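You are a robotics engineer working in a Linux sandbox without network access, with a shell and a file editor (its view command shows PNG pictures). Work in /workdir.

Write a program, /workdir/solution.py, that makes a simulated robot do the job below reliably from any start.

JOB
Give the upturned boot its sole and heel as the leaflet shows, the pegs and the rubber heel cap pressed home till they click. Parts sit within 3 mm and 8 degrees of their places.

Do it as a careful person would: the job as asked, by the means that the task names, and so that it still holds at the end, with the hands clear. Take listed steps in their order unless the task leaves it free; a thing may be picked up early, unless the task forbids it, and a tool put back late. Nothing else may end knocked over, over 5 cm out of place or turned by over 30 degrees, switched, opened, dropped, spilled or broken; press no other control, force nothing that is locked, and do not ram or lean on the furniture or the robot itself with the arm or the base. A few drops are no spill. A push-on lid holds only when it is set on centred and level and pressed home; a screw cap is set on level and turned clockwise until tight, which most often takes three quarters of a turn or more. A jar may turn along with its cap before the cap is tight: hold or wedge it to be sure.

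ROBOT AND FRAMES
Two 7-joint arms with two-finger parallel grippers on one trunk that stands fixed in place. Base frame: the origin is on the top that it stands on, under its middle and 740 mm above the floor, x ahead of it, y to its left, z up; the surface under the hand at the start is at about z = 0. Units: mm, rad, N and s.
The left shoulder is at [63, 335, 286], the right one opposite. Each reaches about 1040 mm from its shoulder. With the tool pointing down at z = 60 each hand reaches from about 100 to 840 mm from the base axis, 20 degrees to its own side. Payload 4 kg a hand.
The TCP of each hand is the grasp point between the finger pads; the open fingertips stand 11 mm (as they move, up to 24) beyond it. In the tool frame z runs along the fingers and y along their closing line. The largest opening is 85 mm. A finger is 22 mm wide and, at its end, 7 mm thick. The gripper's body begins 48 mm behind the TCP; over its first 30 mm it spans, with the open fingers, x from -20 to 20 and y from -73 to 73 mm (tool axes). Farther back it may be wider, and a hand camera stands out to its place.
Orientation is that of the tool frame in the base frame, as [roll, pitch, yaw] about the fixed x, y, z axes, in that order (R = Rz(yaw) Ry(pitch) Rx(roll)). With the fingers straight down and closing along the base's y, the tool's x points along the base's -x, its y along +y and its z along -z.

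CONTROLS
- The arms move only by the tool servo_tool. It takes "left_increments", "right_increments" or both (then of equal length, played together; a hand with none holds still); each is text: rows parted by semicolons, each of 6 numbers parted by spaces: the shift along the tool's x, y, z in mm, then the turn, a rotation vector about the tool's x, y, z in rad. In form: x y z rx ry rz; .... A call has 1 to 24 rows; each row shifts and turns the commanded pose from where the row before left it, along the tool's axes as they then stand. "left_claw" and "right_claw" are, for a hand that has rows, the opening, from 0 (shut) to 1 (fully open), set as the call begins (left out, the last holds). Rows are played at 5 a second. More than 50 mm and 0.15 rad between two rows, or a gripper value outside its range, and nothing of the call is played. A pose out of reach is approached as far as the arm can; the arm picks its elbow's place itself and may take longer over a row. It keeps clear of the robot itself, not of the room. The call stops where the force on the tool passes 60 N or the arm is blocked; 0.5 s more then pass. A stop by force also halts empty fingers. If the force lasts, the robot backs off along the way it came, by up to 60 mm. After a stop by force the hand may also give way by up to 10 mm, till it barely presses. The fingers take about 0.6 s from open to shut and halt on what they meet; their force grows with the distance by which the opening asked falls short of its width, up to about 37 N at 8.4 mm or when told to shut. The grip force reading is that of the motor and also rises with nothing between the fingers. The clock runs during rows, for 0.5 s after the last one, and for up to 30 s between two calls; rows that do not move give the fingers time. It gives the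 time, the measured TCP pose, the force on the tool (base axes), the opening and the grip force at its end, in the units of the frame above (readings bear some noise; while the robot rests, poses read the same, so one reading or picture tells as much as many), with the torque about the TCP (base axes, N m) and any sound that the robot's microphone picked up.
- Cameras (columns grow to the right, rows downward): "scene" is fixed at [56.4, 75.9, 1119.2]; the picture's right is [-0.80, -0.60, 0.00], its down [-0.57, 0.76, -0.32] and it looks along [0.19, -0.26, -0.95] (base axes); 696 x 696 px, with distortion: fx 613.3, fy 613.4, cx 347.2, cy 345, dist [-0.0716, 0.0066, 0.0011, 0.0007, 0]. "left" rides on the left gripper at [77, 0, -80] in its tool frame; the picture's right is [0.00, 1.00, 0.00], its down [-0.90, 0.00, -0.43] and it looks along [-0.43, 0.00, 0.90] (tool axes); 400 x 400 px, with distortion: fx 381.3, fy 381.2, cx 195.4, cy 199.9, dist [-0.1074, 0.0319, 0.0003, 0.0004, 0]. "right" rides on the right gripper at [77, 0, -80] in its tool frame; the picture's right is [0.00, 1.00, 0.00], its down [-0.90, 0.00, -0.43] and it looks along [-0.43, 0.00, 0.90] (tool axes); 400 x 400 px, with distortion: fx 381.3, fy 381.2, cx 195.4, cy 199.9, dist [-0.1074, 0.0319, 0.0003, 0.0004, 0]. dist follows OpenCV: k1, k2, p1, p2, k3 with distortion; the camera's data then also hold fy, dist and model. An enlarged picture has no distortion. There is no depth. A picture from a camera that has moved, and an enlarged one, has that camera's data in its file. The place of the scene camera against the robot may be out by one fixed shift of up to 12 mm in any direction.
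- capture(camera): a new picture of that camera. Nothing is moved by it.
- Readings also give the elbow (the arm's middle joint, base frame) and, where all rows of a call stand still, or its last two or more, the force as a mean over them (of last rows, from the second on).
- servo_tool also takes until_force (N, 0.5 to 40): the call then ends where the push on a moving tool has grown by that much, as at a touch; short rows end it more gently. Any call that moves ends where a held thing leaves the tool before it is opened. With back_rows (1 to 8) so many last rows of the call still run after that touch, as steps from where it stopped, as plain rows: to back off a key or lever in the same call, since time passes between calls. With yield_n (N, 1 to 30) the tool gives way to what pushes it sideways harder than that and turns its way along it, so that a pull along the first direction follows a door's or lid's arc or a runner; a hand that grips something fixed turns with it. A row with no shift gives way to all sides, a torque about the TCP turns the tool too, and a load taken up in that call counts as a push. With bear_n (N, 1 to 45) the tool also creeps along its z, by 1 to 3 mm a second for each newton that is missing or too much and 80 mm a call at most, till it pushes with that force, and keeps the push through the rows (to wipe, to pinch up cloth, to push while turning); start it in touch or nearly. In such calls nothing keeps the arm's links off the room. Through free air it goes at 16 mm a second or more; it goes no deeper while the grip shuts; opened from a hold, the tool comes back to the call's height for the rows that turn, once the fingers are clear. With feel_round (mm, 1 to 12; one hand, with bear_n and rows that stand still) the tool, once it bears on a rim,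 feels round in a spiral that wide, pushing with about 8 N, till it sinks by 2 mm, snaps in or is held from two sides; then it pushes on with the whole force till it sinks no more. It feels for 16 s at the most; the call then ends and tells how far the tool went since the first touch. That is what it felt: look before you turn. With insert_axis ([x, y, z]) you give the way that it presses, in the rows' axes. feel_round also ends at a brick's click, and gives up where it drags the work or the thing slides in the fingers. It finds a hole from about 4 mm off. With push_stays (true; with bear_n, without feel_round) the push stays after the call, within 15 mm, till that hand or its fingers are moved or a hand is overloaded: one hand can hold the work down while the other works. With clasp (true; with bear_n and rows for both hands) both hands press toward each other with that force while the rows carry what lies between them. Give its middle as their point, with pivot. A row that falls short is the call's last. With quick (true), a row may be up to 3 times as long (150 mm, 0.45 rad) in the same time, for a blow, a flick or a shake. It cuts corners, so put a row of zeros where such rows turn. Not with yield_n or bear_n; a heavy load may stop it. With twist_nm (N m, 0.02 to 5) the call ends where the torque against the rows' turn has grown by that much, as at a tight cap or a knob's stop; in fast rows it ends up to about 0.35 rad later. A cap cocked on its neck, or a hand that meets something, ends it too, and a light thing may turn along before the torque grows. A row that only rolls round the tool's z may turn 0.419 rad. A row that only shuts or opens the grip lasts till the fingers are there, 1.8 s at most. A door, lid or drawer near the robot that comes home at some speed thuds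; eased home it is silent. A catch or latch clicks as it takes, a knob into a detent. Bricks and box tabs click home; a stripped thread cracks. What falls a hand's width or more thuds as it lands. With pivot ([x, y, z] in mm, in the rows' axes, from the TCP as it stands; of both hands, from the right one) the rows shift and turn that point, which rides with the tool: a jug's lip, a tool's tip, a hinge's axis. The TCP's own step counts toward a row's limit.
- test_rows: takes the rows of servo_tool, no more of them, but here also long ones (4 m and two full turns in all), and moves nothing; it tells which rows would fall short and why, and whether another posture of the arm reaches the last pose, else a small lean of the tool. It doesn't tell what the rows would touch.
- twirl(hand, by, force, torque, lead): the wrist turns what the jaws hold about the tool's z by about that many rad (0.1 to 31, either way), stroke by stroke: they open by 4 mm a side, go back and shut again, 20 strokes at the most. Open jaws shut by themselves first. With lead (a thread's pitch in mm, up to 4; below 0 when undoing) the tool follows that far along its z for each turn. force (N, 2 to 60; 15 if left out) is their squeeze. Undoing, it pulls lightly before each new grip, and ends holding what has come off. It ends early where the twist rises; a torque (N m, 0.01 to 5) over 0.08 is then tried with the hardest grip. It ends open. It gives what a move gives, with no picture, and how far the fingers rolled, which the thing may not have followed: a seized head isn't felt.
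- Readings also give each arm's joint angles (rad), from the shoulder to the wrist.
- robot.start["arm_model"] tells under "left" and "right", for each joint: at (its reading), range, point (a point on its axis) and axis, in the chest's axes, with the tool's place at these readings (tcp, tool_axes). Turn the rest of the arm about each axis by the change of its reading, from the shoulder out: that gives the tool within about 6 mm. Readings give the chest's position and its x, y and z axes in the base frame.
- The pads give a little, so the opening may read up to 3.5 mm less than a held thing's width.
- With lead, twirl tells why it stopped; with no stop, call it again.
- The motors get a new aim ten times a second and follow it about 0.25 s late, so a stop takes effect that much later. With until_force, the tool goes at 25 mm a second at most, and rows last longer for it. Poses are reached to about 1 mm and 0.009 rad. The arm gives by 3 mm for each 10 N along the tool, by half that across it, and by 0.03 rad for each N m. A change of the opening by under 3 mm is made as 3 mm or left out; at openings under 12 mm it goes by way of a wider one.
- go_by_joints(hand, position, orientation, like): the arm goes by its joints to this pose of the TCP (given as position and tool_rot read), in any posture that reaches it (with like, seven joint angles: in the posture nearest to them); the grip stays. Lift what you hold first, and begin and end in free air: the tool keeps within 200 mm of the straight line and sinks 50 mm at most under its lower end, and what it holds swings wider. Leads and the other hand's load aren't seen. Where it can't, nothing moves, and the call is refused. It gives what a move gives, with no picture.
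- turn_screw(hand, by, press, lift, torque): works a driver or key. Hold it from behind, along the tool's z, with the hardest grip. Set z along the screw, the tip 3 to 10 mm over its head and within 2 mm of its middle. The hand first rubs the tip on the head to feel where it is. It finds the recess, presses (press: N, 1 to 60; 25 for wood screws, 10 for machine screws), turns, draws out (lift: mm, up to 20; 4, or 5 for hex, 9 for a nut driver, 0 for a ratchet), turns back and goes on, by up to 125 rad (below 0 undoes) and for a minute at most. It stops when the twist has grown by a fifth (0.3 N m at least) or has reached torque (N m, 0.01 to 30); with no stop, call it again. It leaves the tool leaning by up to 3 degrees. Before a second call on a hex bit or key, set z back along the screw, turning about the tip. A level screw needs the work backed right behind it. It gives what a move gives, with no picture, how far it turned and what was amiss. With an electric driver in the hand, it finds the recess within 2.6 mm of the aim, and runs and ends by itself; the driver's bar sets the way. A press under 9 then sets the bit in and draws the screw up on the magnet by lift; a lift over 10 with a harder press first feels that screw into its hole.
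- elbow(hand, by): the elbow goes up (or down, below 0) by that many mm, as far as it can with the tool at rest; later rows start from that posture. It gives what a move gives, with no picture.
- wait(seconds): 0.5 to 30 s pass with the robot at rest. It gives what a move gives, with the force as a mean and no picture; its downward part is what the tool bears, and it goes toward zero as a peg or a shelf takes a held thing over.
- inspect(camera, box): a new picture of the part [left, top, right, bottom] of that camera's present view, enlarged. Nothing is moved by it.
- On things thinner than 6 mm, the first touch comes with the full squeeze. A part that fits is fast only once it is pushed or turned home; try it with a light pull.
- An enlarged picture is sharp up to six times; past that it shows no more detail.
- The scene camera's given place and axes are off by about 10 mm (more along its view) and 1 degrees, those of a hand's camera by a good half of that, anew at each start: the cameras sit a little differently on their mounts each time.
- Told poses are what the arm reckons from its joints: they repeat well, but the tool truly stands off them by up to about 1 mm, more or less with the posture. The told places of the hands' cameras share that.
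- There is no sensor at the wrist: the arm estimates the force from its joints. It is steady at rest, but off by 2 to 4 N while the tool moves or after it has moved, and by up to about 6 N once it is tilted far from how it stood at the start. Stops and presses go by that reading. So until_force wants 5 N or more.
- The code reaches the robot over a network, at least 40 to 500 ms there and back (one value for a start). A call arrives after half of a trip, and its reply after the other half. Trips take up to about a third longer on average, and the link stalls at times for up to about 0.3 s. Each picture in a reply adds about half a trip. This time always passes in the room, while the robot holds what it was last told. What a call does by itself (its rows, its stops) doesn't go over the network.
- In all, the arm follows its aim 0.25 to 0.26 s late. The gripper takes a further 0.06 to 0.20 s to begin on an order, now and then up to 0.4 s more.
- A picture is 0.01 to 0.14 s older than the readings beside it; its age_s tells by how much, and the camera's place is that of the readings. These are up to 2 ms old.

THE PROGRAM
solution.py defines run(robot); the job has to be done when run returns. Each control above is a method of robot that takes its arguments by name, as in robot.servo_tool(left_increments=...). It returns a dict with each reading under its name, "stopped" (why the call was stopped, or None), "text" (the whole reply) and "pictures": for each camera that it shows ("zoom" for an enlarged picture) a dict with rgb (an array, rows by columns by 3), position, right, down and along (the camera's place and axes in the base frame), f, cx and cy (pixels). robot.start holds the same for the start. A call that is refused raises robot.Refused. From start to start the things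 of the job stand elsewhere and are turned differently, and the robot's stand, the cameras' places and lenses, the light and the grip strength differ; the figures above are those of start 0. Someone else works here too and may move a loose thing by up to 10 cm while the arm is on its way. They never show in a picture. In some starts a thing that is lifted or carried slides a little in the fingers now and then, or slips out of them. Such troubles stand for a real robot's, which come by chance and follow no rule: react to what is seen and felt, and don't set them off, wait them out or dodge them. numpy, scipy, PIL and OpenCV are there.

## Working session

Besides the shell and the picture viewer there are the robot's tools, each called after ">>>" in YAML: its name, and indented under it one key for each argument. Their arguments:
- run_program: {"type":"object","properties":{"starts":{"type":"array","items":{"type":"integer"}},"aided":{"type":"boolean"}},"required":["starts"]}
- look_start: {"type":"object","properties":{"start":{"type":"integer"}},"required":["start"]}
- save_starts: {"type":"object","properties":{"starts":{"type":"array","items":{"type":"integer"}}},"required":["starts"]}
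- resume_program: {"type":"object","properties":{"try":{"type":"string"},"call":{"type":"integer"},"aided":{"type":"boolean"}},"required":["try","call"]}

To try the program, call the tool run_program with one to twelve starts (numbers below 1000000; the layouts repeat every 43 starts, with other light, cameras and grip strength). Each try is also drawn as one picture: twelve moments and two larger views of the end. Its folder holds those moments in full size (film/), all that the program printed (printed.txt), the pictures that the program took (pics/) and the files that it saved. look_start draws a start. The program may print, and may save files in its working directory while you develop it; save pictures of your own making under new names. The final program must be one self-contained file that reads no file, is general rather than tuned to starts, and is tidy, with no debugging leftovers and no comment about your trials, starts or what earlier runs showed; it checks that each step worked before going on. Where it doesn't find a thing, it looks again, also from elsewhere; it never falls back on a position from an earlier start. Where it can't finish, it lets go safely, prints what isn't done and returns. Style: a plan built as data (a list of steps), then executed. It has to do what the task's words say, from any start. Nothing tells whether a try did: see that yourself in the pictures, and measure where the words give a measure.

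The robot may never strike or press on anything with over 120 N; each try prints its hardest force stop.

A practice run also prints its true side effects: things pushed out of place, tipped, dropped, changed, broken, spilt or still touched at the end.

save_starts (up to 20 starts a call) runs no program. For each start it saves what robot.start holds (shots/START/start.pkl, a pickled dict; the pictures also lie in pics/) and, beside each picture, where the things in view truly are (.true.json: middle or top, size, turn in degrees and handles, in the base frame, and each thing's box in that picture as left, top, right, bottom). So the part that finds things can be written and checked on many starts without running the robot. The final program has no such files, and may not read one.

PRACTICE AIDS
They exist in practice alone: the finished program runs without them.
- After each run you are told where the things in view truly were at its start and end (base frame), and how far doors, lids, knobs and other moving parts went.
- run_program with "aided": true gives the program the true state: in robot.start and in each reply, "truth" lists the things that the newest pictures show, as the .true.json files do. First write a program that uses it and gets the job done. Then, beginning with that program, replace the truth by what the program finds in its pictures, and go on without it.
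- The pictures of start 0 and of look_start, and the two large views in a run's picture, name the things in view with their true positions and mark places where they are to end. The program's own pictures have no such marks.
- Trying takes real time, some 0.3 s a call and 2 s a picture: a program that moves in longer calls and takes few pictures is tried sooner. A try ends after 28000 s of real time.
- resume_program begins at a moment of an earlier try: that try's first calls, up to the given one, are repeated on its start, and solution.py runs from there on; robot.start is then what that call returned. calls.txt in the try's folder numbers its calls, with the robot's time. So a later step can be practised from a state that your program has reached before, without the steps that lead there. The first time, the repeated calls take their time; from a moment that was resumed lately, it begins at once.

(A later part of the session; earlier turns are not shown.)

```bash
cd /workdir; cat /tmp/newboot.py; cat dev/p4_*.py; cat /tmp/x_exp_old.py
```

```text
def boot_distance(self, points):
    if self.boot is None:
        return points[:, 2] - 200
    local = apply(inverse(self.boot), points)
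    upper = np.minimum(box_distance(local, (12, 0, -150), (50, 0, 0)), rod_distance(local, (60, 0, -24), (143, 2, -9)))
    distances = [box_distance(local, (-21, -51, -150), (140, 51, -132)), np.maximum(upper - 30, local[:, 2] + 1),
                 box_distance(local, (-17, -32, -12), (80, 32, -1)),
                 box_distance(local, (60, -34, -12), (174, 35, 4))]
    distances += [rod_distance(local, (*hole, 0), (*hole, PEG_TOP - 2)) - PEG_RADIUS for hole in self.pegs]
    return np.min(distances, axis=0)
Room.boot_distance=boot_distance


# -------------------------------------------------------------------------------------------------------------- room

CLUTTER = 42.0          # nothing loose on the table stands higher
ELBOW_ROOM = 110.0      # no wall is nearer to a shoulder
LEAFLET_WIDTH, LEAFLET_DEPTH, LEAFLET_HEIGHT = 420.0, 193.0, 265.0
PAPER = Colour(0.23, 0.08, 0.7, 0.09, 0.3)


class Room:
    """The obstacles: the robot's own stand, the boot, the leaflet, and walls wherever no table top has been seen."""

    def __init__(self, shoulders):
        self.shoulders = np.array(shoulders)
        self.boot = self.leaflet = self.walls = None
        self.pegs = []
        self.table = self.paper_edge = np.empty((0, 2))
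        self.space = None

    def note(self, picture):
        """Takes in where a picture shows bare table, and where white paper borders on it."""
        table = np.uint8(picture.table())
        if table.mean() > 0.04:
            sparse = np.zeros(table.shape, bool)
            sparse[::5, ::5] = True
            bare = cv2.erode(table, np.ones((5, 5))) > 0
            border = (cv2.dilate(np.uint8(bare), np.ones((15, 15))) > 0) & (picture.likeness(PAPER) > 0.5)
            self.table = np.vstack([self.table, picture.ground(bare & sparse)[:, :2]])
            self.paper_edge = np.vstack([self.paper_edge, picture.ground(border)[:, :2]])
        cells = np.uint8(np.histogram2d(*self.table.T, [np.arange(-900, 901, 10)] * 2)[0] > 0)
        cells = cv2.morphologyEx(cells, cv2.MORPH_CLOSE, np.ones((3, 3)))
        self.space = 10 * cv2.distanceTransform(cells, cv2.DIST_L2, 3)
        if self.boot is not None and len(self.table) > 50:
            ahead = heading(self.boot) + np.pi / 2
            angles = ahead + np.arange(-20, 115, 5) * DEGREE
            normals = np.c_[np.cos(angles), np.sin(angles)]
            self.leaflet = self.find_leaflet(ahead) or self.leaflet
            offsets = np.maximum(np.sort(self.table @ normals.T, axis=0)[-8],
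                                 (self.shoulders[:, :2] @ normals.T).max(0) + ELBOW_ROOM)
            if self.leaflet is not None:
                frame, right, left = self.leaflet
                back = apply(frame, (LEAFLET_DEPTH - 20, (right + left) / 2, 0))
                offsets = np.maximum(offsets, normals @ back[:2])
            self.walls = normals, offsets

    def find_leaflet(self, ahead):
        """The frame of the leaflet's lower edge, which is the first long white edge behind the boot, and its ends."""
        lines = []
        for yaw in ahead + np.arange(-25, 26) * DEGREE:
            frame = move(*self.boot[:2, 3], yaw=yaw)
            depth, side = ((self.paper_edge - frame[:2, 3]) @ frame[:2, :2]).T
            cells = np.histogram2d(depth, side, [np.arange(100, 480, 4), np.arange(-700, 500, 10)])[0] > 0
            runs = (cells[1:] | cells[:-1]).sum(1)
            lines += [(101 + 4 * index, run, frame) for index, run in enumerate(runs) if run >= 13]
        if not lines:
            return None
        nearest = min(line[0] for line in lines)
        depth, _, frame = max((line for line in lines if line[0] < nearest + 110), key=lambda line: line[1])
        frame = frame @ move(x=depth)
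        depth, side = ((self.paper_edge - frame[:2, 3]) @ frame[:2, :2]).T
        start, middle, end = np.percentile(side[np.abs(depth - 2) < 6], [3, 50, 97])
        depth, side = ((self.table - frame[:2, 3]) @ frame[:2, :2]).T
        beside = side[(depth > 25) & (depth < 70)]
        right = max(beside[beside < middle].max(initial=-np.inf), min(end - LEAFLET_WIDTH, start) - 10)
        left = min(beside[beside > middle].min(initial=np.inf), max(start + LEAFLET_WIDTH, end) + 10)
        return frame, min(right, left - LEAFLET_WIDTH), max(left, right + LEAFLET_WIDTH)

    def free_space(self, points):
        """How far the bare table reaches round the places under some points."""
        cells = np.clip((points[..., :2] + 900) // 10, 0, len(self.space) - 1).astype(int)
        return self.space[cells[..., 0], cells[..., 1]]

    def bears(self, points, overhang):
        """Whether a loose thing can lie at these points: on the table, a board or, with some overhang, the boot."""
        middle, lowest = points.mean(0), points[:, 2].min()
        if lowest < CLUTTER:
            table = cv2.convexHull(np.float32(np.vstack([self.table, self.shoulders[:, :2]])))
            inside = cv2.pointPolygonTest(table, tuple(middle[:2]), True)
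            return inside > -25 and self.body_distance(middle[None])[0] > -10
        over_boot = cv2.pointPolygonTest(np.float32(BOOT.outline), tuple(apply(inverse(self.boot), middle)[:2]), True)
        return over_boot > -overhang and lowest < SEAT_HEIGHT + PEG_TOP + 12

    def boot_distance(self, points):
        if self.boot is None:
            return points[:, 2] - 200
        local = apply(inverse(self.boot), points)
        distances = [box_distance(local, (-21, -51, -150), (140, 51, -132)),
                     box_distance(local, (-17, -32, -150), (80, 32, -1)),
                     box_distance(local, (60, -34, -45), (174, 35, 4))]
        distances += [rod_distance(local, (*hole, 0), (*hole, PEG_TOP - 2)) - PEG_RADIUS for hole in self.pegs]
        return np.min(distances, axis=0)

    def stack_distance(self, points):
        """How far points are from the room that a travelling arm leaves for the parts on the boot."""
        if self.boot is None:
            return self.boot_distance(points)
        return box_distance(apply(inverse(self.boot), points), (-24, -42, -10), (183, 43, 30))

    def leaflet_distance(self, points):
        if self.leaflet is None:
            return points[:, 2] - LEAFLET_HEIGHT - 10
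        frame, right, left = self.leaflet
        x, y, z = apply(inverse(frame), points).T
        face = (z * LEAFLET_DEPTH - x * LEAFLET_HEIGHT) / np.hypot(LEAFLET_DEPTH, LEAFLET_HEIGHT)
        return np.max([face, z - LEAFLET_HEIGHT, right - y, y - left], axis=0) - 10

    def body_distance(self, points):
        """How far points are from the boot and from the robot's own stand."""
        distances = [rod_distance(points, (0, 0, 0), (0, 0, 70)) - 55,
                     box_distance(points, (-120, -42, 80), (62, 42, 135)),
                     rod_distance(points, (0, 0, 100), (-60, 0, 1100)) - 40]
        distances += [rod_distance(points, shoulder * [1, 1, 0], shoulder) - 76 for shoulder in self.shoulders]
        return np.min(distances + [self.boot_distance(points)] * (self.boot is not None), axis=0)

    def distance(self, points):
        """How far points are from the nearest obstacle."""
        distances = [self.body_distance(points), self.boot_distance(points), self.leaflet_distance(points)]
        if self.walls is not None:
            normals, offsets = self.walls
            distances.append((offsets - points[:, :2] @ normals.T).min(1))
        return np.min(distances, axis=0)


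# -------------------------------------------------------------------------------------------------------------- arms

FULL_OPENING = 85.0
CRUISE = 270.0          # height of the TCP on longer ways
Stop = namedtuple("Stop", "tool angles")


class Trouble(Exception):
    """Something did not go as meant; the step in hand has to start over."""


class Refusal(Trouble):
    """The robot did not move."""


class Linkage:
    """The joints of one arm."""

    def __init__(self, model, chest):
        self.zero, (self.low, self.high) = np.array(model["at"]), np.array(model["range"]).T
        self.points, self.axes = np.array(model["point"]) + chest, unit(model["axis"])
        self.tool = pose(Rotation.from_matrix(np.transpose(model["tool_axes"])).as_matrix(), model["tcp"] + chest)
        self.shoulder = np.r_[self.points[0, :2], self.points[1, 2]]

    def forward(self, angles):
        """The tool's pose, and a point on and the axis of each joint."""
        rotation, shift = np.eye(3), np.zeros(3)
        points, axes = np.empty((7, 3)), np.empty((7, 3))
        for i in range(7):
            points[i], axes[i] = rotation @ self.points[i] + shift, rotation @ self.axes[i]
            rotation = turn(axes[i] * (angles[i] - self.zero[i])) @ rotation
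            shift = points[i] - rotation @ self.points[i]
        return pose(rotation, shift) @ self.tool, points, axes

    def solve(self, target):
        """Joint angles that reach a pose with the elbow up and some room left in every joint, or None."""
        wrist = target[:3, 3] - 360 * target[:3, 2] - self.shoulder
        angles = np.array([np.sign(self.axes[0, 2]) * np.arctan2(wrist[1], wrist[0]), 0.6, 0, 1.7, 0, 0.84, 0])
        tool, _, axes = self.forward(angles)
        angles[6] = np.arctan2(np.cross(tool[:3, 0], target[:3, 0]) @ axes[6], tool[:3, 0] @ target[:3, 0])
        spare = np.array([0.1, 0.1, 0.1, 0.06, 0.1, 0.08, 0.2])
        low, high, pull = self.low + spare, self.high - spare, np.array([0, 0, 1e-3, 0, 3e-4, 0, 0])
        low[3] = 0.25
        for _ in range(40):
            angles = np.clip(angles, low, high)
            tool, points, axes = self.forward(angles)
            error = np.r_[(target[:3, 3] - tool[:3, 3]) / 300, cv2.Rodrigues(target[:3, :3] @ tool[:3, :3].T)[0][:, 0]]
            slopes = np.c_[np.cross(axes, tool[:3, 3] - points) / 300, axes].T
            stiffness, drive = slopes.T @ slopes + np.diag(pull + 2e-4), slopes.T @ error - pull * angles
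            step = np.linalg.solve(stiffness, drive)
            free = ~((angles <= low) & (step < 0) | (angles >= high) & (step > 0))
            step[:] = 0
            step[free] = np.linalg.solve(stiffness[np.ix_(free, free)], drive[free])
            if np.abs(step).max() < 1e-3:
                break
            angles = angles + step * min(1, 0.4 / np.abs(step).max())
        return np.clip(angles, low, high) if length(error) < 0.006 else None


def hand_balls(width):
    """Balls (x, y, z, radius) that fill a hand at an opening: the ends of its pads, its fingers, then its body."""
    half, tip = width / 2, fingertip(width)
    balls = [(x, side * (half + 4), tip - 4, 4) for x in (-7, 0, 7) for side in (1, -1)]
    for side in (1, -1):
        balls += [(x, side * (half + 7), tip - back, 7) for x in (-5, 5) for back in (13, 24)]
        balls += [(0, side * (half + 13), tip - 40, 17), (0, side * (32 + half / 2), -62, 21)]
    balls += [(0, 0, -72, 26), (0, 0, -112, 42), (0, 0, -160, 44), (0, 0, -210, 45), (0, 0, -260, 48)]
    balls += [(83, 0, -95, 24), (52, 0, -110, 20), (58, 25, -153, 27), (58, -25, -153, 27), (-42, 0, -97, 27)]
    return np.array(balls, float)


PAD_BALLS, FINGER_BALLS = 6, 18
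NO_BALLS = np.empty((0, 4))


def placed(frame, balls):
    return np.c_[apply(frame, balls[:, :3]), balls[:, 3]]


class Arm:
    """One arm with its hand and camera."""

    def __init__(self, robot, name):
        self.robot, self.name, self.lens = robot, name, Lens()
        self.linkage = Linkage(robot.start["arm_model"][name], np.array(robot.start["chest position"]))
        self.room = self.other = None
        self.read(robot.start)
        self.aim = self.tool
        self.clicked = False            # whether something was heard to snap in, and not to pop out again
        self.load = NO_BALLS            # balls that fill what the hand carries
        self.barred = []                # joint angles that the arm has failed to reach
        self.balks = 0                  # how often it has lately found no way
        self.chance = np.random.default_rng(0)
        self.first_view = Picture(robot.start["pictures"][name], self.lens, self.tool, self.width)
        self.told_mount = inverse(self.tool) @ self.first_view.told        # it differs a little from picture to picture

    def read(self, reply):
        def reading(key):
            return np.array(reply[f"{self.name}_{key}"])

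        self.tool = pose(Rotation.from_euler("xyz", reading("tool_rot")).as_matrix(), reading("position"))
        self.angles = reading("joint angles")
        self.width, self.grip_force = float(reading("width")), float(reading("grip_force"))

    @property
    def mount(self):
        return self.told_mount @ self.lens.error

    def balls(self, angles, width, tool=None, loaded=True):
        """Balls that fill the hand, its load and the arm."""
        reckoned, joints, _ = self.linkage.forward(angles)
        links = np.vstack([np.linspace(joints[1], joints[3], 8)[3:], np.linspace(joints[3], joints[5], 7)[1:],
                           [(2 * joints[5] + joints[6]) / 3]])
        hand = np.vstack([hand_balls(width), self.load if loaded else NO_BALLS])
        return np.vstack([placed(reckoned if tool is None else tool, hand), np.c_[links, np.full(len(links), 56)]])

    def gaps(self, balls, floor=CLUTTER, alone=False):
        """The gaps between each ball and the room, a level floor and, unless alone, the other arm."""
        gaps = [self.room.distance(balls[:, :3]), balls[:, 2] - floor]
        if not alone:
            other = self.other.balls(self.other.angles, self.other.width)
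            gaps.append((length(balls[:, None, :3] - other[:, :3]) - other[:, 3] - 20).min(1))
        return gaps - balls[:, 3]

    def travel_gaps(self, angles):
        balls = self.balls(angles, self.width)
        return np.vstack([self.gaps(balls), self.room.stack_distance(balls[:, :3]) - balls[:, 3]])

    def solve(self, target):
        angles = self.linkage.solve(target)
        return None if angles is None or any(np.abs(angles - other).max() < 0.15 for other in self.barred) else angles

    def posture(self, target, margin=12):
        """Joint angles for a pose in free air, or None."""
        angles = self.solve(target)
        width = self.width if len(self.load) else FULL_OPENING
        return angles if angles is not None and self.gaps(self.balls(angles, width)).min() > margin else None

    def way_clear(self, start, end, least):
        """Whether the arm keeps some gaps while its joints go straight from one posture to another."""
        postures = np.linspace(start, end, int(np.abs(end - start)[:6].sum() / 0.06 + abs(end - start)[6] / 0.2) + 3)
        way = np.array([self.linkage.forward(angles)[0][:3, 3] for angles in postures])
        if rod_distance(way, way[0], way[-1] + 1e-3).max() > 180 or way[:, 2].min() < min(way[[0, -1], 2]) - 40:
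            return False
        return abs(end[0] - start[0]) < 1.7 and all(np.all(self.travel_gaps(angles) > least)
                                                    for offset in (2, 0, 1, 3) for angles in postures[offset::4])

    def route(self, target):
        """Stops by which the arm gets to a target without touching anything, or None.

        Ways grow from both ends, first straight up and then at random, until two of them can be joined.
        """
        ends = Stop(self.aim, self.angles), Stop(target, self.solve(target))
        if ends[1].angles is None:
            return None
        least = np.minimum(np.minimum(*[self.travel_gaps(end.angles) for end in ends]) - 3, 10)
        if self.way_clear(self.angles, ends[1].angles, least):
            return ends[1:]
        trees, chance = [[[end]] for end in ends], self.chance
        for growth in range(160):
            own, others = trees[growth % 2], trees[1 - growth % 2]
            way = own[chance.integers(len(own)) * (growth > 5)]
            if growth < 6:
                tool = raised(way[-1].tool, max(CRUISE + 80 * (growth // 2 - 1) - way[-1].tool[2, 3], 30))
            else:
                tool = way[-1].tool @ nudge(gap(way[-1].tool, others[0][0].tool) * chance.uniform(-0.1, 0.4))
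                tool = move(*chance.normal(20 * UP, 60)) @ tool @ move(yaw=chance.normal(0, 0.5))
            stop = Stop(tool, self.solve(tool))
            if stop.angles is not None and self.way_clear(way[-1].angles, stop.angles, least):
                own.append(way + [stop])
                nearest = sorted(others, key=lambda other: (len(other) > 1) * length(other[-1].angles - stop.angles))
                for other in nearest[:3]:
                    if self.way_clear(stop.angles, other[-1].angles, least):
                        return (own[-1] + other[::-1])[::1 - 2 * (growth % 2)][1:]
        return None

    def call(self, control, **arguments):
        try:
            reply = getattr(self.robot, control)(**arguments)
        except self.robot.Refused as refusal:
            raise Refusal(f"the {self.name} arm refused a move: {refusal}") from None
        self.read(reply)
        heard = str(reply.get("heard"))
        self.clicked = "snap" in heard or self.clicked and "pop" not in heard
        return reply

    def swing(self, stop):
        """Goes to a stop by the joints. Tells whether the robot agreed to."""
        try:
            reply = self.call("go_by_joints", hand=self.name, position=stop.tool[:3, 3].tolist(),
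                              orientation=roll_pitch_yaw(stop.tool).tolist(), like=stop.angles.tolist())
        except Refusal:
            return False
        self.aim = self.tool if reply["stopped"] else stop.tool
        if reply["stopped"]:
            raise Trouble(f"the {self.name} arm was stopped on its way: {reply['stopped']}")
        return True

    def reach(self, target):
        """Goes to a pose round the obstacles. Tells whether a way was found.

        A swing that is refused is made in short ones, or else in straight moves.
        """
        route = self.route(target)
        for stop in route or ():
            if not self.swing(stop):
                self.barred.append(stop.angles)
                postures = np.linspace(self.angles, stop.angles, int(np.abs(stop.angles - self.angles).max() / 0.4) + 2)
                for hop in [Stop(self.linkage.forward(angles)[0], angles) for angles in postures[1:-1]] + [stop]:
                    if not self.swing(hop):
                        self.glide(hop.tool)
                    if np.abs(self.angles - hop.angles).max() > 0.4:
                        raise Trouble(f"the {self.name} arm took another posture than was planned")
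                self.barred.pop()
        return route is not None

    def travel(self, target):
        if not any(self.reach(target) for _ in range(5)):
            self.balks += 1
            raise Trouble(f"the {self.name} arm has no free way")

    def line(self, target, step=15.0, rest=0, opening=None, **options):
        """Moves the tool straight to a pose, then rests for some rows. Gives the reply."""
        start, way = self.aim, gap(self.aim, target)
        count = int(np.ceil(max(min(length(way[:3]) / step, 24 - rest), length(way[3:]) / 0.1) - 1e-6))
        poses = [start @ nudge(way * i / count) for i in range(count)] + [target] * (1 + max(rest, count == 0))
        rows = [" ".join(f"{value:.5f}" for value in gap(*pair)) for pair in zip(poses, poses[1:])]
        options[f"{self.name}_increments"] = ";".join(rows)
        if opening is not None:
            options[f"{self.name}_claw"] = min(opening / FULL_OPENING, 1.0)
        reply = self.call("servo_tool", **options)
        self.aim = self.tool if reply["stopped"] else target
        if "now lies on" in str(reply["stopped"]) and count:
            self.aim = start @ nudge(way * (gap(start, self.tool)[:3] @ way[:3]) / (way[:3] @ way[:3]))
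        return reply

    def glide(self, target, step=15.0, **options):
        """A straight move that must meet nothing. Where it ends off its target, the rest is made up once."""
        for tolerance in (2, 5):
            reply = self.line(target, step, **options)
            if reply["stopped"]:
                raise Trouble(f"the {self.name} hand was stopped on its way: {reply['stopped']}")
            if length(gap(self.tool, target)[:3]) < tolerance:
                return
            self.aim = self.tool
        self.barred.append(self.angles)
        raise Trouble(f"the {self.name} hand did not get where it was sent")

    def open(self, width):
        return self.line(self.aim, opening=width, rest=4)

    def look(self, points=None):
        """A picture by the hand's camera: the whole view, or enlarged round some points."""
        data = None
        if points is not None:
            whole, local = self.first_view, apply(inverse(self.tool @ self.mount), points)
            edge = len(whole.rgb)
            pixels = np.clip(local[:, :2] / np.maximum(local[:, 2:], 1) * whole.focal + whole.centre, 0, edge)
            side = int(max(np.ptp(pixels, axis=0).max() + 16, edge / 6))
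            if side < 0.85 * edge:
                corner = np.clip((pixels.min(0) + pixels.max(0) - side) / 2, 0, edge - side).astype(int)
                box = np.r_[corner, corner + side].tolist()
                data = self.robot.inspect(camera=self.name, box=box)["pictures"]["zoom"]
        data = data or self.robot.capture(camera=self.name)["pictures"][self.name]
        self.told_mount = inverse(self.tool) @ camera_pose(data)
        screens = self.other.balls(self.other.angles, self.other.width), self.room.body_distance
        return Picture(data, self.lens, self.tool, self.width, *screens)

    def viewpoint(self, point, distance, yaw, pitch):
        """The tool's pose from which the camera looks at a point."""
        rotation = downward(yaw, pitch)[:3, :3]
        return pose(rotation, point - rotation @ apply(self.mount, distance * UP))

    def sees(self, tool, point):
        eye = (tool @ self.mount)[:3, 3]
        return self.room.distance(np.linspace(point, eye, 20)[3:]).min() > -5

    def view(self, point, distance, pitches=(20, 0, 40, -20, 55), unlike=UP, margin=12):
        """Takes the camera to the handiest place from which it has a point in view, and not along a given line of
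        sight. Tells whether there is one."""
        choices = []
        for (rank, pitch), yaw in product(enumerate(pitches), heading(self.aim) + np.arange(12) * np.pi / 6):
            tool = self.viewpoint(point, distance, yaw, pitch * DEGREE)
            new = (tool @ self.mount)[:3, 2] @ unlike < np.cos(28 * DEGREE)
            angles = self.posture(tool, margin) if new and self.sees(tool, point) else None
            if angles is not None:
                choices.append((np.abs(angles - self.angles).max() + 0.3 * abs(angles[6]) + 1.5 * rank, tool))
        for _, tool in sorted(choices, key=first)[:6]:
            if self.reach(tool):
                if self.width < FULL_OPENING - 5:
                    self.open(FULL_OPENING)
                return True
        return False


def experiment(robot):
    b,plan=restore(robot,RUN,'peg 3')
    b.room.shoulders=np.array(b.room.shoulders)
    execute(b,plan[:1])
RUN='122_start248'
TRIES=6
```

```bash
cd /workdir; cat dev/p7_steps.py | sed -n 1,480p
```

```text
# ------------------------------------------------------------------------------------------------------------- grips

# tool: the tool's pose in the part's frame; squeeze: how far the fingers are sent under the part's width; slant: the
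# angle by which one is deeper than the other; skew: the angle by which they have to turn the part as they close.
Grip = namedtuple("Grip", "tool width pitch cost squeeze slant skew", defaults=(20.0, 0.0, 0.0))
PITCHES = (0, 10, -10, 20, -20, 32, -32, 45, 60)
HOVER = 45.0            # how far the hand stands back from a part while it measures it
SKIM = 8.0              # how far over a part's place the shut fingertips come in
PLAY = 9.0              # how much wider than a part the fingers open
PAD_HALF_WIDTH = 11.0
BOARD = 10.5            # height of the boards on the table
SOLE_BALANCE = 82.0     # where a sole balances
FARTHEST_HOLD = 126.0   # from the rear hole, for putting a sole on the pegs
REGRIP = 7.0            # the cost of having to set a part down and take it again
GIVE = 0.8              # how far the arm's aim has to go for each newton of push
SWERVE = 0.33           # how far an upright hand that pushes down swerves from its shoulder, for each mm that it gives


def grips_at(site, yaws, width, cost=0.0, pitches=PITCHES):
    """Grips whose fingertips reach down to a site of a part, and no further."""
    grips = []
    for yaw, pitch in product(yaws, pitches):
        shift = PAD_HALF_WIDTH * np.clip(pitch / 25, -1, 1)
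        rise = (PAD_HALF_WIDTH - abs(shift)) * abs(np.sin(pitch * DEGREE))
        tool = site @ move(z=rise) @ downward(yaw * DEGREE, pitch * DEGREE) @ move(shift, 0, -fingertip(width))
        grips.append(Grip(tool, width, pitch, cost))
    return grips


def grips_across(shape, x, height, cost=0.0):
    """Grips from side to side of a plate, with the fingertips at a height over its underside.

    Fingertips that slope up toward where the plate widens tend to ride over it, which costs more.
    """
    rim = shape.points[shape.walls > 0]
    behind, sides, ahead = (rim[np.abs(rim[:, 0] - x - shift) < 0.7 * PAD_HALF_WIDTH, 1] for shift in (-5, 0, 5))
    taper = (np.ptp(ahead) - np.ptp(behind)) / 20
    low, middle, high = shape.arched * arch(x + np.array([-1, 0, 1]) * PAD_HALF_WIDTH)
    site = move(x, (sides.max() + sides.min()) / 2, middle + height, pitch=np.arctan2(low - high, 2 * PAD_HALF_WIDTH))
    return [grip._replace(cost=cost + (grip.pitch and 8 * max(slope / np.tan(grip.pitch * DEGREE), 0)))
            for yaw, slope in ((0, taper), (180, -taper)) for grip in grips_at(site, [yaw], np.ptp(sides))]


def grips_along(shape, height, cost=0.0):
    """Grips from end to end of a plate."""
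    return grips_at(move(shape.middle[0], 0, height), (90, -90), shape.size, cost)


def peg_grips(_, frame):
    """A lying peg is best taken by one end. One that has rolled against something is fetched out as it can be had."""
    def lying(x, y, yaws, width, pitches):
        return grips_at(inverse(LYING) @ move(x, y, -1.5), yaws, width, pitches=pitches)

    if frame[2, 2] > 0.7:
        return grips_at(move(z=PEG_LENGTH - 20.5), range(0, 360, 15), 2 * PEG_RADIUS, pitches=PITCHES[:7])
    grips = [grip for x in (-12, 12, 0) for grip in lying(x, 0, (0, 180), 2 * PEG_RADIUS, PITCHES[:8])]
    grips += [skewed(grip, LYING, skew * DEGREE) for skew in (35, -35)
              for grip in lying(0, 0, (0, 180), 18, PITCHES[:7])]
    grips += [grip for y in (-9.5, 9.5) for grip in lying(0, y, (90, -90), PEG_LENGTH, [0])]
    return grips + lying(0, 0, (90, -90), PEG_LENGTH, PITCHES[1:8] + (26, -26))


def shank_grips(shape, frame):
    """Off its pedestal, level fingertips tend to ride over its thin plate, which the corners of tilted ones catch."""
    grips = grips_across(shape, 0, -1) + grips_across(shape, -14, -1, 3) + grips_across(shape, 14, -1, 3)
    grips += grips_along(shape, -1, 4)
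    riding = 4.5 * (abs(frame[2, 3] - PEDESTAL) > 3)
    return [grip._replace(cost=grip.cost + riding * (abs(grip.pitch) < 15)) for grip in grips]


def cork_grips(shape, _):
    return grips_across(shape, 0, 1.2) + grips_along(shape, 1.2)


def sole_grips(shape, _):
    """Best at the heel, with the holes between the fingers; the toe serves only to move the sole elsewhere."""
    sites = ((14, 0), (24, 0.5), (5, 1.5), (42, 3), (60, 4), (82, 4), (112, 4), (135, 6), (148, 9))
    return [grip for x, cost in sites for grip in grips_across(shape, x, -1.5, cost)]


def soft_sole_grips(shape, _):
    """A soft sole is held weakly, so best at its middle; far from there it needs a harder squeeze."""
    offsets = (0, -10, 10, -22, 22, -40, 38, -65, 53, 68)
    return [grip._replace(squeeze=np.clip(abs(x) + 5, 20, 0.7 * grip.width)) for x in offsets
            for grip in grips_across(shape, SOLE_BALANCE + x, -2.5, abs(x) / 9)]


def forepart_grips(shape, _):
    return grips_across(shape, 112, -2.5)


def heel_grips(shape, _):
    return grips_along(shape, 0.8) + grips_across(shape, 22, 0.8, 4)


def pad_corners(tool, width):
    return apply(tool, list(product((-PAD_HALF_WIDTH, PAD_HALF_WIDTH), (-width / 2, width / 2), [fingertip(width)])))


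def release_height(step, tool, width):
    """How far over its seat a part is let go so that the fingertips stay clear; tool is given in the seat's frame."""
    tips = pad_corners(tool, width)
    return max(step.rim + 0.6 - np.min(tips[:, 2] - step.shape.arched * arch(tips[:, 0])), 0)


def taking(bench, step, frame, grip):
    """The tool's pose for a grip on a lying part, lifted where the fingertips would meet the table or the boot."""
    tool = frame @ grip.tool
    if frame[2, 3] > SEAT_HEIGHT - 10 and step.entry > step.rim:
        return raised(tool, release_height(step, inverse(bench.room.boot @ step.seat) @ tool, grip.width))
    return raised(tool, max(-pad_corners(tool, grip.width)[:, 2].min(), 0))


def approach(tool, distance):
    """The pose from which the tool comes down to a low one."""
    return raised(backed(tool, distance), distance * max(0.9 + tool[2, 2], 0))


def crowding(room, picture, bare, tool, width):
    """A cost for what of a hand would come down low over anything but bare table, which is given as an image."""
    sides = np.outer((1, -1), (width + PLAY) / 2 + np.array([0, 5, 10])).ravel()
    tips = apply(tool, list(product((-10, 0, 10), sides, [fingertip(width)])))
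    covered = 1 - picture.sample(bare, (tips * [1, 1, 0] + BOARD * UP)[:, None])[0][:, 0]
    blocked = covered * np.clip((BOARD + 1 - tips[:, 2]) / 5, 0, 1)
    body = placed(tool, hand_balls(width + PLAY)[FINGER_BALLS:])
    low = body[body[:, 2] - body[:, 3] < 0.8 * CLUTTER]
    return 6 * (blocked.max() > 0.7) + 12 * blocked.mean() + 8 * np.any(room.free_space(low) < 20)


def effort(arm, tool, width, lift):
    """A cost for an arm's work at a pose and at the lifted one that it comes from; infinite where it cannot do it.

    It grows with the twist of the joints, and where the arm comes near anything.
    """
    angles = arm.solve(tool) if tool[2, 2] < 0.2 else None
    before = None if angles is None else arm.solve(lift)
    if before is None or np.abs(angles - before).max() > 0.6:
        return np.inf
    for frame, joints in ((lift, before), (tool, angles)):
        gaps = arm.gaps(arm.balls(joints, width, frame, loaded=False), floor=0, alone=True)
        if gaps[:, PAD_BALLS:].min() < 1.5:
            return np.inf
    return 0.25 * abs(angles[6]) + abs(angles[2]) + abs(angles[4]) + max(25 - gaps[0, FINGER_BALLS:].min(), 0) / 6


def seating(bench, arm, step, held, width):
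    """The effort and the pose on the boot, of all that look alike, with which an arm puts a held part most handily."""
    choices = [(np.inf, None)]
    for twin in step.twins:
        seat, grasp = bench.boots[arm.name] @ step.seat @ twin, twin @ inverse(held)
        height, tool = release_height(step, grasp, width), seat @ inverse(held)
        low_enough = height <= (0 if step.shape is PEG else step.entry + 2)
        if low_enough and pad_corners(grasp, width)[:, 0].mean() < FARTHEST_HOLD:
            choices.append((effort(arm, raised(tool, height), width + PLAY, raised(tool, step.entry + 20)), seat))
    return min(choices, key=first)


def levelled(grip, frame):
    """Where a plate leans from one finger to the other, grips that lean less reach deeper and keep it as it shifts."""
    closing = grip.tool[:3, 1]
    slope = np.arcsin(frame[2, :3] @ closing)
    if abs(slope) < 4 * DEGREE or grip.width < 30:
        return [grip]
    low = move(*apply(grip.tool, (0, -np.sign(slope) * grip.width / 2, fingertip(grip.width))))
    axis, tool = np.sign(slope) * np.cross(UP, closing), inverse(low) @ grip.tool
    return [grip._replace(tool=low @ pose(turn(slant * axis)) @ tool, slant=slant, cost=grip.cost + cost)
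            for slant, cost in ((abs(slope) / 8, 1.5), (min(abs(slope), 10 * DEGREE), 0))]


def skewed(grip, frame, skew):
    """A grip turned a little about the vertical, which may get the hand into a tight place."""
    tip = move(*apply(grip.tool, fingertip(grip.width) * UP))
    tool = tip @ pose(turn(skew * frame[2, :3])) @ inverse(tip) @ grip.tool
    return grip._replace(tool=tool, skew=grip.skew + skew, cost=grip.cost + REGRIP * bool(skew))


def grip_choices(step, found, frame, skews=(0,)):
    """The grips for a part at a pose, with their costs. One that is upside down is to stick out from a tilted hand."""
    grips = chain.from_iterable(levelled(grip, frame) for grip in step.grips(found.shape, frame))
    for grip in (skewed(grip, frame, skew * DEGREE) for grip, skew in product(grips, skews)):
        reach = apply(inverse(grip.tool), found.shape.inner)[:, 2].max() / found.shape.size
        yield grip.cost + (abs(grip.pitch) / 8 if found.side > 0 else (60 - grip.pitch) / 4 + 4 * (1 - reach)), grip


def best_grip(bench, step, frame, side, choices, limit=np.inf):
    """Of some (cost, arm, grip), the arm and the grip that suit best for taking a part that lies at a pose, or None.

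    It costs more where the part would have to be set down again, to be taken another way.
    """
    best = None
    for cost, arm, grip in sorted(choices, key=first):
        if cost < limit:
            tool = taking(bench, step, frame, grip)
            cost += 1.5 * (arm is not bench.active) + effort(arm, tool, grip.width + PLAY, approach(tool, HOVER))
        if cost < limit and side > 0:
            cost += min(seating(bench, arm, step, inverse(tool) @ frame, grip.width)[0] / 2, REGRIP)
        if cost < limit:
            best, limit = (arm, grip), cost
    return best


def pointer(lean, bearing, spin):
    """The pose of a shut hand that has the lowest edge of its fingertips at the origin."""
    tool = downward(bearing * DEGREE, lean * DEGREE) @ move(yaw=spin * DEGREE)
    return tool @ move(*np.clip(tool[2, :2] / 0.3, -1, 1) * (PAD_HALF_WIDTH, 6), -fingertip(0))


POINTERS = np.array([pointer(lean, bearing, spin) for spins in ((0, 180), (90, 270), (30, 150, 210, 330, 60, 120, 240, 300))
                     for lean, bearing, spin in product((0, 20, 32, 45, 57), range(0, 360, 15), spins)])


def pointings(bench, place, way):
    """The (cost, arm, tool, room to draw back) with which shut fingertips can go from a place along a way."""
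    tools, balls = move(*place) @ POINTERS, hand_balls(0)[PAD_BALLS:]
    for shift in (0 * way, way):
        points = np.einsum("nij,kj->nki", tools[:, :3, :3], balls[:, :3]) + tools[:, None, :3, 3] + shift
        gaps = np.minimum(bench.room.distance(points.reshape(-1, 3)).reshape(-1, len(balls)), points[..., 2])
        tools = tools[np.all(gaps - balls[:, 3] > 1.5, axis=1)]
    for tool, arm in product(tools, bench.arms.values()):
        for retreat in (HOVER, 15):
            cost = 8 * tool[2, 2] + (HOVER - retreat) / 8
            for end in (tool, move(*way) @ tool):
                cost += effort(arm, end, 0, backed(raised(end, SKIM), retreat)) if cost < np.inf else 0
            if cost < np.inf:
                yield cost, arm, tool, retreat
                break


# ---------------------------------------------------------------------------------------------------------- handling

MOST_MISSES = 2
DRAG = 45.0             # how far a stroke of the fingertips takes a part
AROUND = np.vstack([np.zeros(3), COMPASS[[0, 6, 2, 8, 4, 10]]])
SPOTS = np.array(list(product(np.arange(-200.0, 640, 30), np.arange(-660.0, 680, 30), [0.0])))


class Fitter:
    """Carries out one step of the plan, and starts over from what it sees wherever something goes amiss."""

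    def __init__(self, bench, step):
        self.bench, self.step = bench, step
        self.arm = self.grip = None
        self.found = None       # the part as it was last seen lying
        self.held = None        # its pose in the hand, while it is held
        self.misses = 0         # how often it has been brought to the boot since it was taken
        self.drags = 0          # how often it has been dragged; the more, the more chance has a say in the way
        self.ring = cycle(1.4 * AROUND[1:])
        self.probes = None      # the offsets at which it is still to be felt onto the boot
        self.shifts = cycle((0, 0.9, -0.9))     # the same for letting it sink by itself
        self.places = []        # where to look for it first
        self.mistakes = []      # where it was seen, but not at a closer look
        self.toppled = []       # where it has been taken to stand on its edge
        self.downhill = None    # the way in which it sloped against its seat when it was last checked
        self.tumbled = False    # whether it has ever fallen or been set down, and may show either side
        self.used = Counter()   # how often each arm has set out to take it with each grip
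        self.tried = []         # where the fingertips have been sent to take it, and what it costs to try that again
        bench.left.balks = bench.right.balks = 0

    def fit_part(self):
        """Takes the step as far as it goes in one handling of the part. Tells whether it is done."""
        step = self.step
        self.recover()
        if self.held is None:
            if self.misses and step.push and (self.arm.clicked or step.shape is PEG and self.press()):
                return True
            self.find()
            if self.found.side > 0 and not step.push and self.is_there():
                return True
            self.pick()
        seat = self.bring()
        if seat is None:
            self.set_down()
            return False
        step.lower(self, seat)
        self.places = [apply(seat, step.shape.middle)]
        self.let_go(raised(self.arm.aim, HOVER))
        return (self.arm.clicked or self.press()) if step.push else (self.check() or self.settle())

    def recover(self):
        """After a setback: finds out whether the part is still held, and takes the hand up into free air."""
        arm = self.arm
        if arm is None:
            return
        self.bench.unseen = TABLE_GRID
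        if self.held is not None:
            arm.call("wait", seconds=1)
            if not self.is_gripped():
                below = apply(arm.tool @ self.held, self.step.shape.middle) * [1, 1, 0] + 10 * UP
                self.held, arm.load, self.tumbled = None, NO_BALLS, True
                boot = apply(self.bench.room.boot, (65, 0, 12))
                self.places = [boot, below][::1 if length((below - boot)[:2]) < 70 else -1]
        balls = arm.balls(arm.angles, arm.width)
        if arm.gaps(balls).min() < min(arm.gaps(balls + [0, 0, 35, 0]).min(), 5):
            arm.line(raised(arm.aim, 35), 6, until_force=15)

    def find(self):
        found = locate(self.bench, self.step.shape, self.places, self.mistakes)
        if found is None:
            self.mistakes, self.bench.unseen = [], TABLE_GRID
            if self.tumbled and self.step.shape in (CORK, BROWN_LIFT, CREAM_LIFT, RED_LIFT, CAP):
                self.topple()
            raise Trouble("it was not found")
        if found.pictures and (self.tumbled or self.used and self.step.shape in (SHANK, CAP)):
            found = with_side(second_look(self.bench.active, found))
        self.found, self.places = found, [apply(found.pose, found.shape.middle)]

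    def is_gripped(self):
        return self.arm.grip_force > 2 and 2.5 < self.arm.width < self.grip.width + 4

    def is_squashed(self):
        return self.step.shape is OUTSOLE and self.is_gripped() and self.arm.width < self.grip.width - 12

    def is_there(self):
        """Whether the part that has just been found is on its seat already, as a slanting look from close by tells."""
        middle = apply(self.bench.room.boot @ self.step.seat, self.step.shape.middle)
        if length((self.places[0] - middle) * [1, 1, 0.4]) > 7:
            return False
        self.arm = self.bench.active
        in_view = self.arm.view(middle, 130 + self.step.shape.size / 3, (-10, 0, 10, 55))
        return in_view and (self.check() or self.settle())

    def choose_grip(self):
        """The arm and the grip for the part as it lies, or None."""
        found, picture = self.found, self.bench.overviews[-1]
        bare, near, choices = np.float32(picture.table()), 6 + found.shape.size / 7, []
        for cost, grip in grip_choices(self.step, found, found.pose, (0, 10, -10)):
            tool = taking(self.bench, self.step, found.pose, grip)
            tips = apply(tool, fingertip(grip.width) * UP)
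            cost += sum(more for place, axis, more in self.tried
                        if length(tips - place) < max(near, 2 * more) and abs(axis @ tool[:3, 1]) > 0.9)
            cost += crowding(self.bench.room, picture, bare, tool, grip.width)
            choices += [(cost + 2 * self.used[arm, grip.tool.tobytes()] + 4 * arm.balks, arm, grip)
                        for arm in self.bench.arms.values()]
        return best_grip(self.bench, self.step, found.pose, found.side, choices)

    def stroke(self, moves):
        """Brings the shut fingertips down at a place, so far past their touch, and draws them along a way: the first
        such move within reach."""
        for place, way, depth in moves:
            best = min(islice(pointings(self.bench, place, way), 24), key=first, default=None)
            if best is not None:
                _, arm, tool, retreat = best
                self.arm = arm
                self.bench.make_way(arm, place)
                arm.open(0)
                arm.travel(backed(raised(tool, SKIM), retreat))
                arm.glide(raised(tool, SKIM), 6, until_force=15)
                arm.line(raised(tool, -12), 2, until_force=8)
                arm.line(raised(arm.aim, -depth), 1.5)
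                arm.line(move(*way) @ arm.aim, 5, until_force=15)
                arm.line(raised(arm.aim, SKIM + depth), 4, until_force=15)
                arm.line(backed(arm.aim, retreat), 6, until_force=15)
                self.places.insert(0, place * [1, 1, 0] + way + 10 * UP)
                return

    def drag_out(self):
        """Gets a part that lies awkwardly toward open table: by bearing on it or, as suits a peg, from behind it."""
        bench, room, (shape, _, frame, _, _) = self.bench, self.bench.room, self.found
        bench.left.barred, bench.right.barred, self.tried = [], [], []
        points, middle = apply(frame, shape.inner[::3]), apply(frame, shape.middle)
        least, moves = min(room.distance(points).min(), 0) - 3, []
        for way in (way for way in COMPASS if room.distance(points + DRAG / 2 * way).min() > least):
            gain = np.mean(np.minimum(room.free_space(points + DRAG * way), 25)
                           + np.minimum(room.distance(points + 2 * DRAG * way + 100 * UP), 90))
            lead, floor = np.max((middle - points) @ way) + 14, points[:, 2].min() - PEG_RADIUS
            strokes = [(np.r_[(middle - lead * way)[:2], floor], lead, -0.5, 30 * (shape is not PEG))]
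            for share in (0,) if shape is PEG else (0, -0.3, 0.3):
                rolling = 60 * length(np.cross(frame[:3, 2], way)) * (shape is PEG)
                strokes.append((apply(frame, shape.middle + [share * shape.size, 0, 0]), 0, 4, rolling + abs(share)))
            gain += bench.active.chance.uniform(0, 10 * self.drags)
            moves += [(cost - gain + DRAG - distance, (place, (lead + distance) * way, depth))
                      for (place, lead, depth, cost), distance in product(strokes, (DRAG, DRAG / 2))]
        self.drags += 1
        self.stroke(move_ for _, move_ in sorted(moves, key=first))

    def topple(self):
        """Pushes over what looks like the part standing on its edge."""
        frame = on_edge(self.bench, self.step.shape, self.toppled)
        if frame is not None:
            middle, across = frame[:3, 3], DRAG * frame[:3, 1]
            self.toppled.append(middle)
            ways = sorted((across, -across), key=lambda way: -self.bench.room.free_space(middle + way))
            self.stroke((middle - 0.55 * way + 21 * UP, way, 3.5) for way in ways)

    def pick(self):
        """Measures the part from just above, takes it and lifts it."""
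        bench, step, (shape, _, frame, spread, pictures) = self.bench, self.step, self.found
        standing = shape is PEG and frame[2, 2] > 0.7
        low = self.places[0][2] < CLUTTER and not standing
        choice = None if low and sum(cost >= 5 for _, _, cost in self.tried) >= 3 else self.choose_grip()
        if choice is None:
            if low:
                self.drag_out()
            raise Trouble("no hand could take it where it lay")
        self.arm, self.grip = arm, grip = choice
        arm.clicked = False
        bench.make_way(arm, frame[:3, 3], bench.room.boot[:3, 3])
        tool = taking(bench, step, frame, grip)
        self.tried.append([apply(tool, fingertip(grip.width) * UP), tool[:3, 1], 1.5])
        self.used[arm, grip.tool.tobytes()] += 1
        arm.open(grip.width + PLAY)
        arm.travel(approach(tool, HOVER))
        pictures = pictures + [arm.look(corners(shape, frame, 8))]
        found = fit(shape, pictures, frame, spread, 4, above(SLOT_DEPTH + 2) if standing else everywhere)
        if found.support < 0.5:
            self.mistakes.append(self.places[0])
            raise Trouble("it does not lie where it was seen")
        tool = taking(bench, step, found.pose, grip)
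        arm.glide(approach(tool, 24), until_force=15)
        # For what is hard to catch, the fingers go on down till their tips press.
        deep = int(grip.slant > 0 or self.tumbled and step.shape in (PEG, SHANK) and not standing)
        touched = arm.line(raised(tool, -4 * deep), 3 - deep, until_force=8)["stopped"]
        if arm.tool[2, 3] - tool[2, 3] > 3 + deep:
            self.tried[-1][2] = 15
            raise Trouble("the fingers met something on their way down")
        if deep and touched:
            arm.line(raised(arm.aim, -3.5), 2)
        arm.open(max(grip.width - grip.squeeze, 0))
        self.held = inverse(arm.tool) @ found.pose @ grip.tool @ inverse(skewed(grip, found.pose, -grip.skew).tool)
        self.misses, self.probes, self.found = 0, chain([np.zeros(3)], self.ring), self.found._replace(pose=found.pose)
        if self.is_squashed() and step.grips is sole_grips:
            self.step, self.tried = step._replace(grips=soft_sole_grips), [[*self.tried[-1][:2], 0]]
            if abs(grip.tool[0, 3] - SOLE_BALANCE) > 12:
                self.let_go(approach(arm.aim, 24))
                raise Trouble("it yields, and has to be taken by its middle")
        self.tried[-1][2] = 5
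        if not self.is_gripped():
            self.let_go(approach(arm.aim, 24))
            raise Trouble("the fingers did not close on it")
        arm.load = np.c_[apply(self.held, shape.inner[::4]), np.full(len(shape.inner[::4]), 4)]
        self.lift()
        if arm.grip_force < 15 and not shape.arched:        # fingers that were held back by the table need a new order
            arm.open(max(grip.width - grip.squeeze, 0) + 3.5)
        self.tried[-1][2] = 1.5

    def lift(self):
        """Lifts the part. One that hangs askew on a peg is levelled first, or it would draw the peg out; one that lies
        under the boot is drawn out from there."""
        arm, step, seat = self.arm, self.step, self.bench.boots[self.arm.name] @ self.step.seat
        holes = apply(inverse(seat) @ arm.tool @ self.held, np.c_[HOLES, np.zeros(3)])
        if step.entry > step.rim and length(holes[:, :2] - HOLES).min() < 2.5 and holes[:, 2].min() < step.entry:
            arm.line(raised(seat, min(holes[:, 2].max(), step.entry + 1)) @ inverse(self.held), 1.5, until_force=7)
        balls = placed(arm.aim, np.vstack([arm.load, hand_balls(arm.width)]))
        ways = 30 * AROUND * (balls[:, 2].min() < CLUTTER) + 45 * UP
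        gaps = [min(np.min(self.bench.room.distance(balls[:, :3] + way) - balls[:, 3]), 10)
                - 50 * (arm.solve(move(*way) @ arm.aim) is None) for way in ways]
        top = move(*ways[np.argmax(gaps)]) @ arm.aim
        if length((top - arm.aim)[:2, 3]) > 1:
            arm.glide(raised(arm.aim, 10), 5)
            arm.glide(raised(top, -22), 8, until_force=15)
        arm.glide(top, 8)

    def measure(self):
        """Measures how the part sits in the fingers, where it may have slid or yielded. Tells whether it was seen."""
        arm, shape = self.arm, self.found.shape
        if self.step.shape in (OUTSOLE, CAP) and arm.width < self.grip.width - (2.5 if shape.arched else 1):
            shape = shape.reshaped(*1 + ((arm.width + 0.2) / self.grip.width - 1) * self.held[1, :2] ** 2)
        sighted = inverse(arm.told_mount) @ self.held
        tips = move(z=-fingertip(arm.width)) @ self.held @ move(*shape.middle)
        picture = arm.look(corners(shape, arm.tool @ self.held, 12))
        frame = picture.told @ sighted

        def off_the_pads(points):
            x, y, z = np.moveaxis(apply(self.held, points), -1, 0)
            return (np.abs(x) > PAD_HALF_WIDTH + 2) | (np.abs(y) < arm.width / 2 - 4) | (z > fingertip(arm.width) + 2)

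        def between_pads(frame):
            x, _, z = apply(inverse(arm.tool) @ frame, shape.inner).T
            return np.any((np.abs(x) < PAD_HALF_WIDTH) & (z < fingertip(arm.width) - 0.5))

        best = None
        for give in (0, 5, 12):
            if shape is PEG:
                sag = give * np.r_[arm.tool[2, :3] * [1, 0, 1], 0, 0, 0]
                spread, keep = doubt(0.3, 0.3, 0.4, 0.01, 0.01, 0.01) + np.outer(sag, sag), off_the_pads
            else:
                spread, keep = doubt(1 + give, 0.5, 0.6 + 0.6 * give, 0.015, 0.03 + 0.03 * give, 0.009), everywhere
                spread += doubt(0, 0, 20, 1, 0, 0) * self.grip.slant ** 2
```

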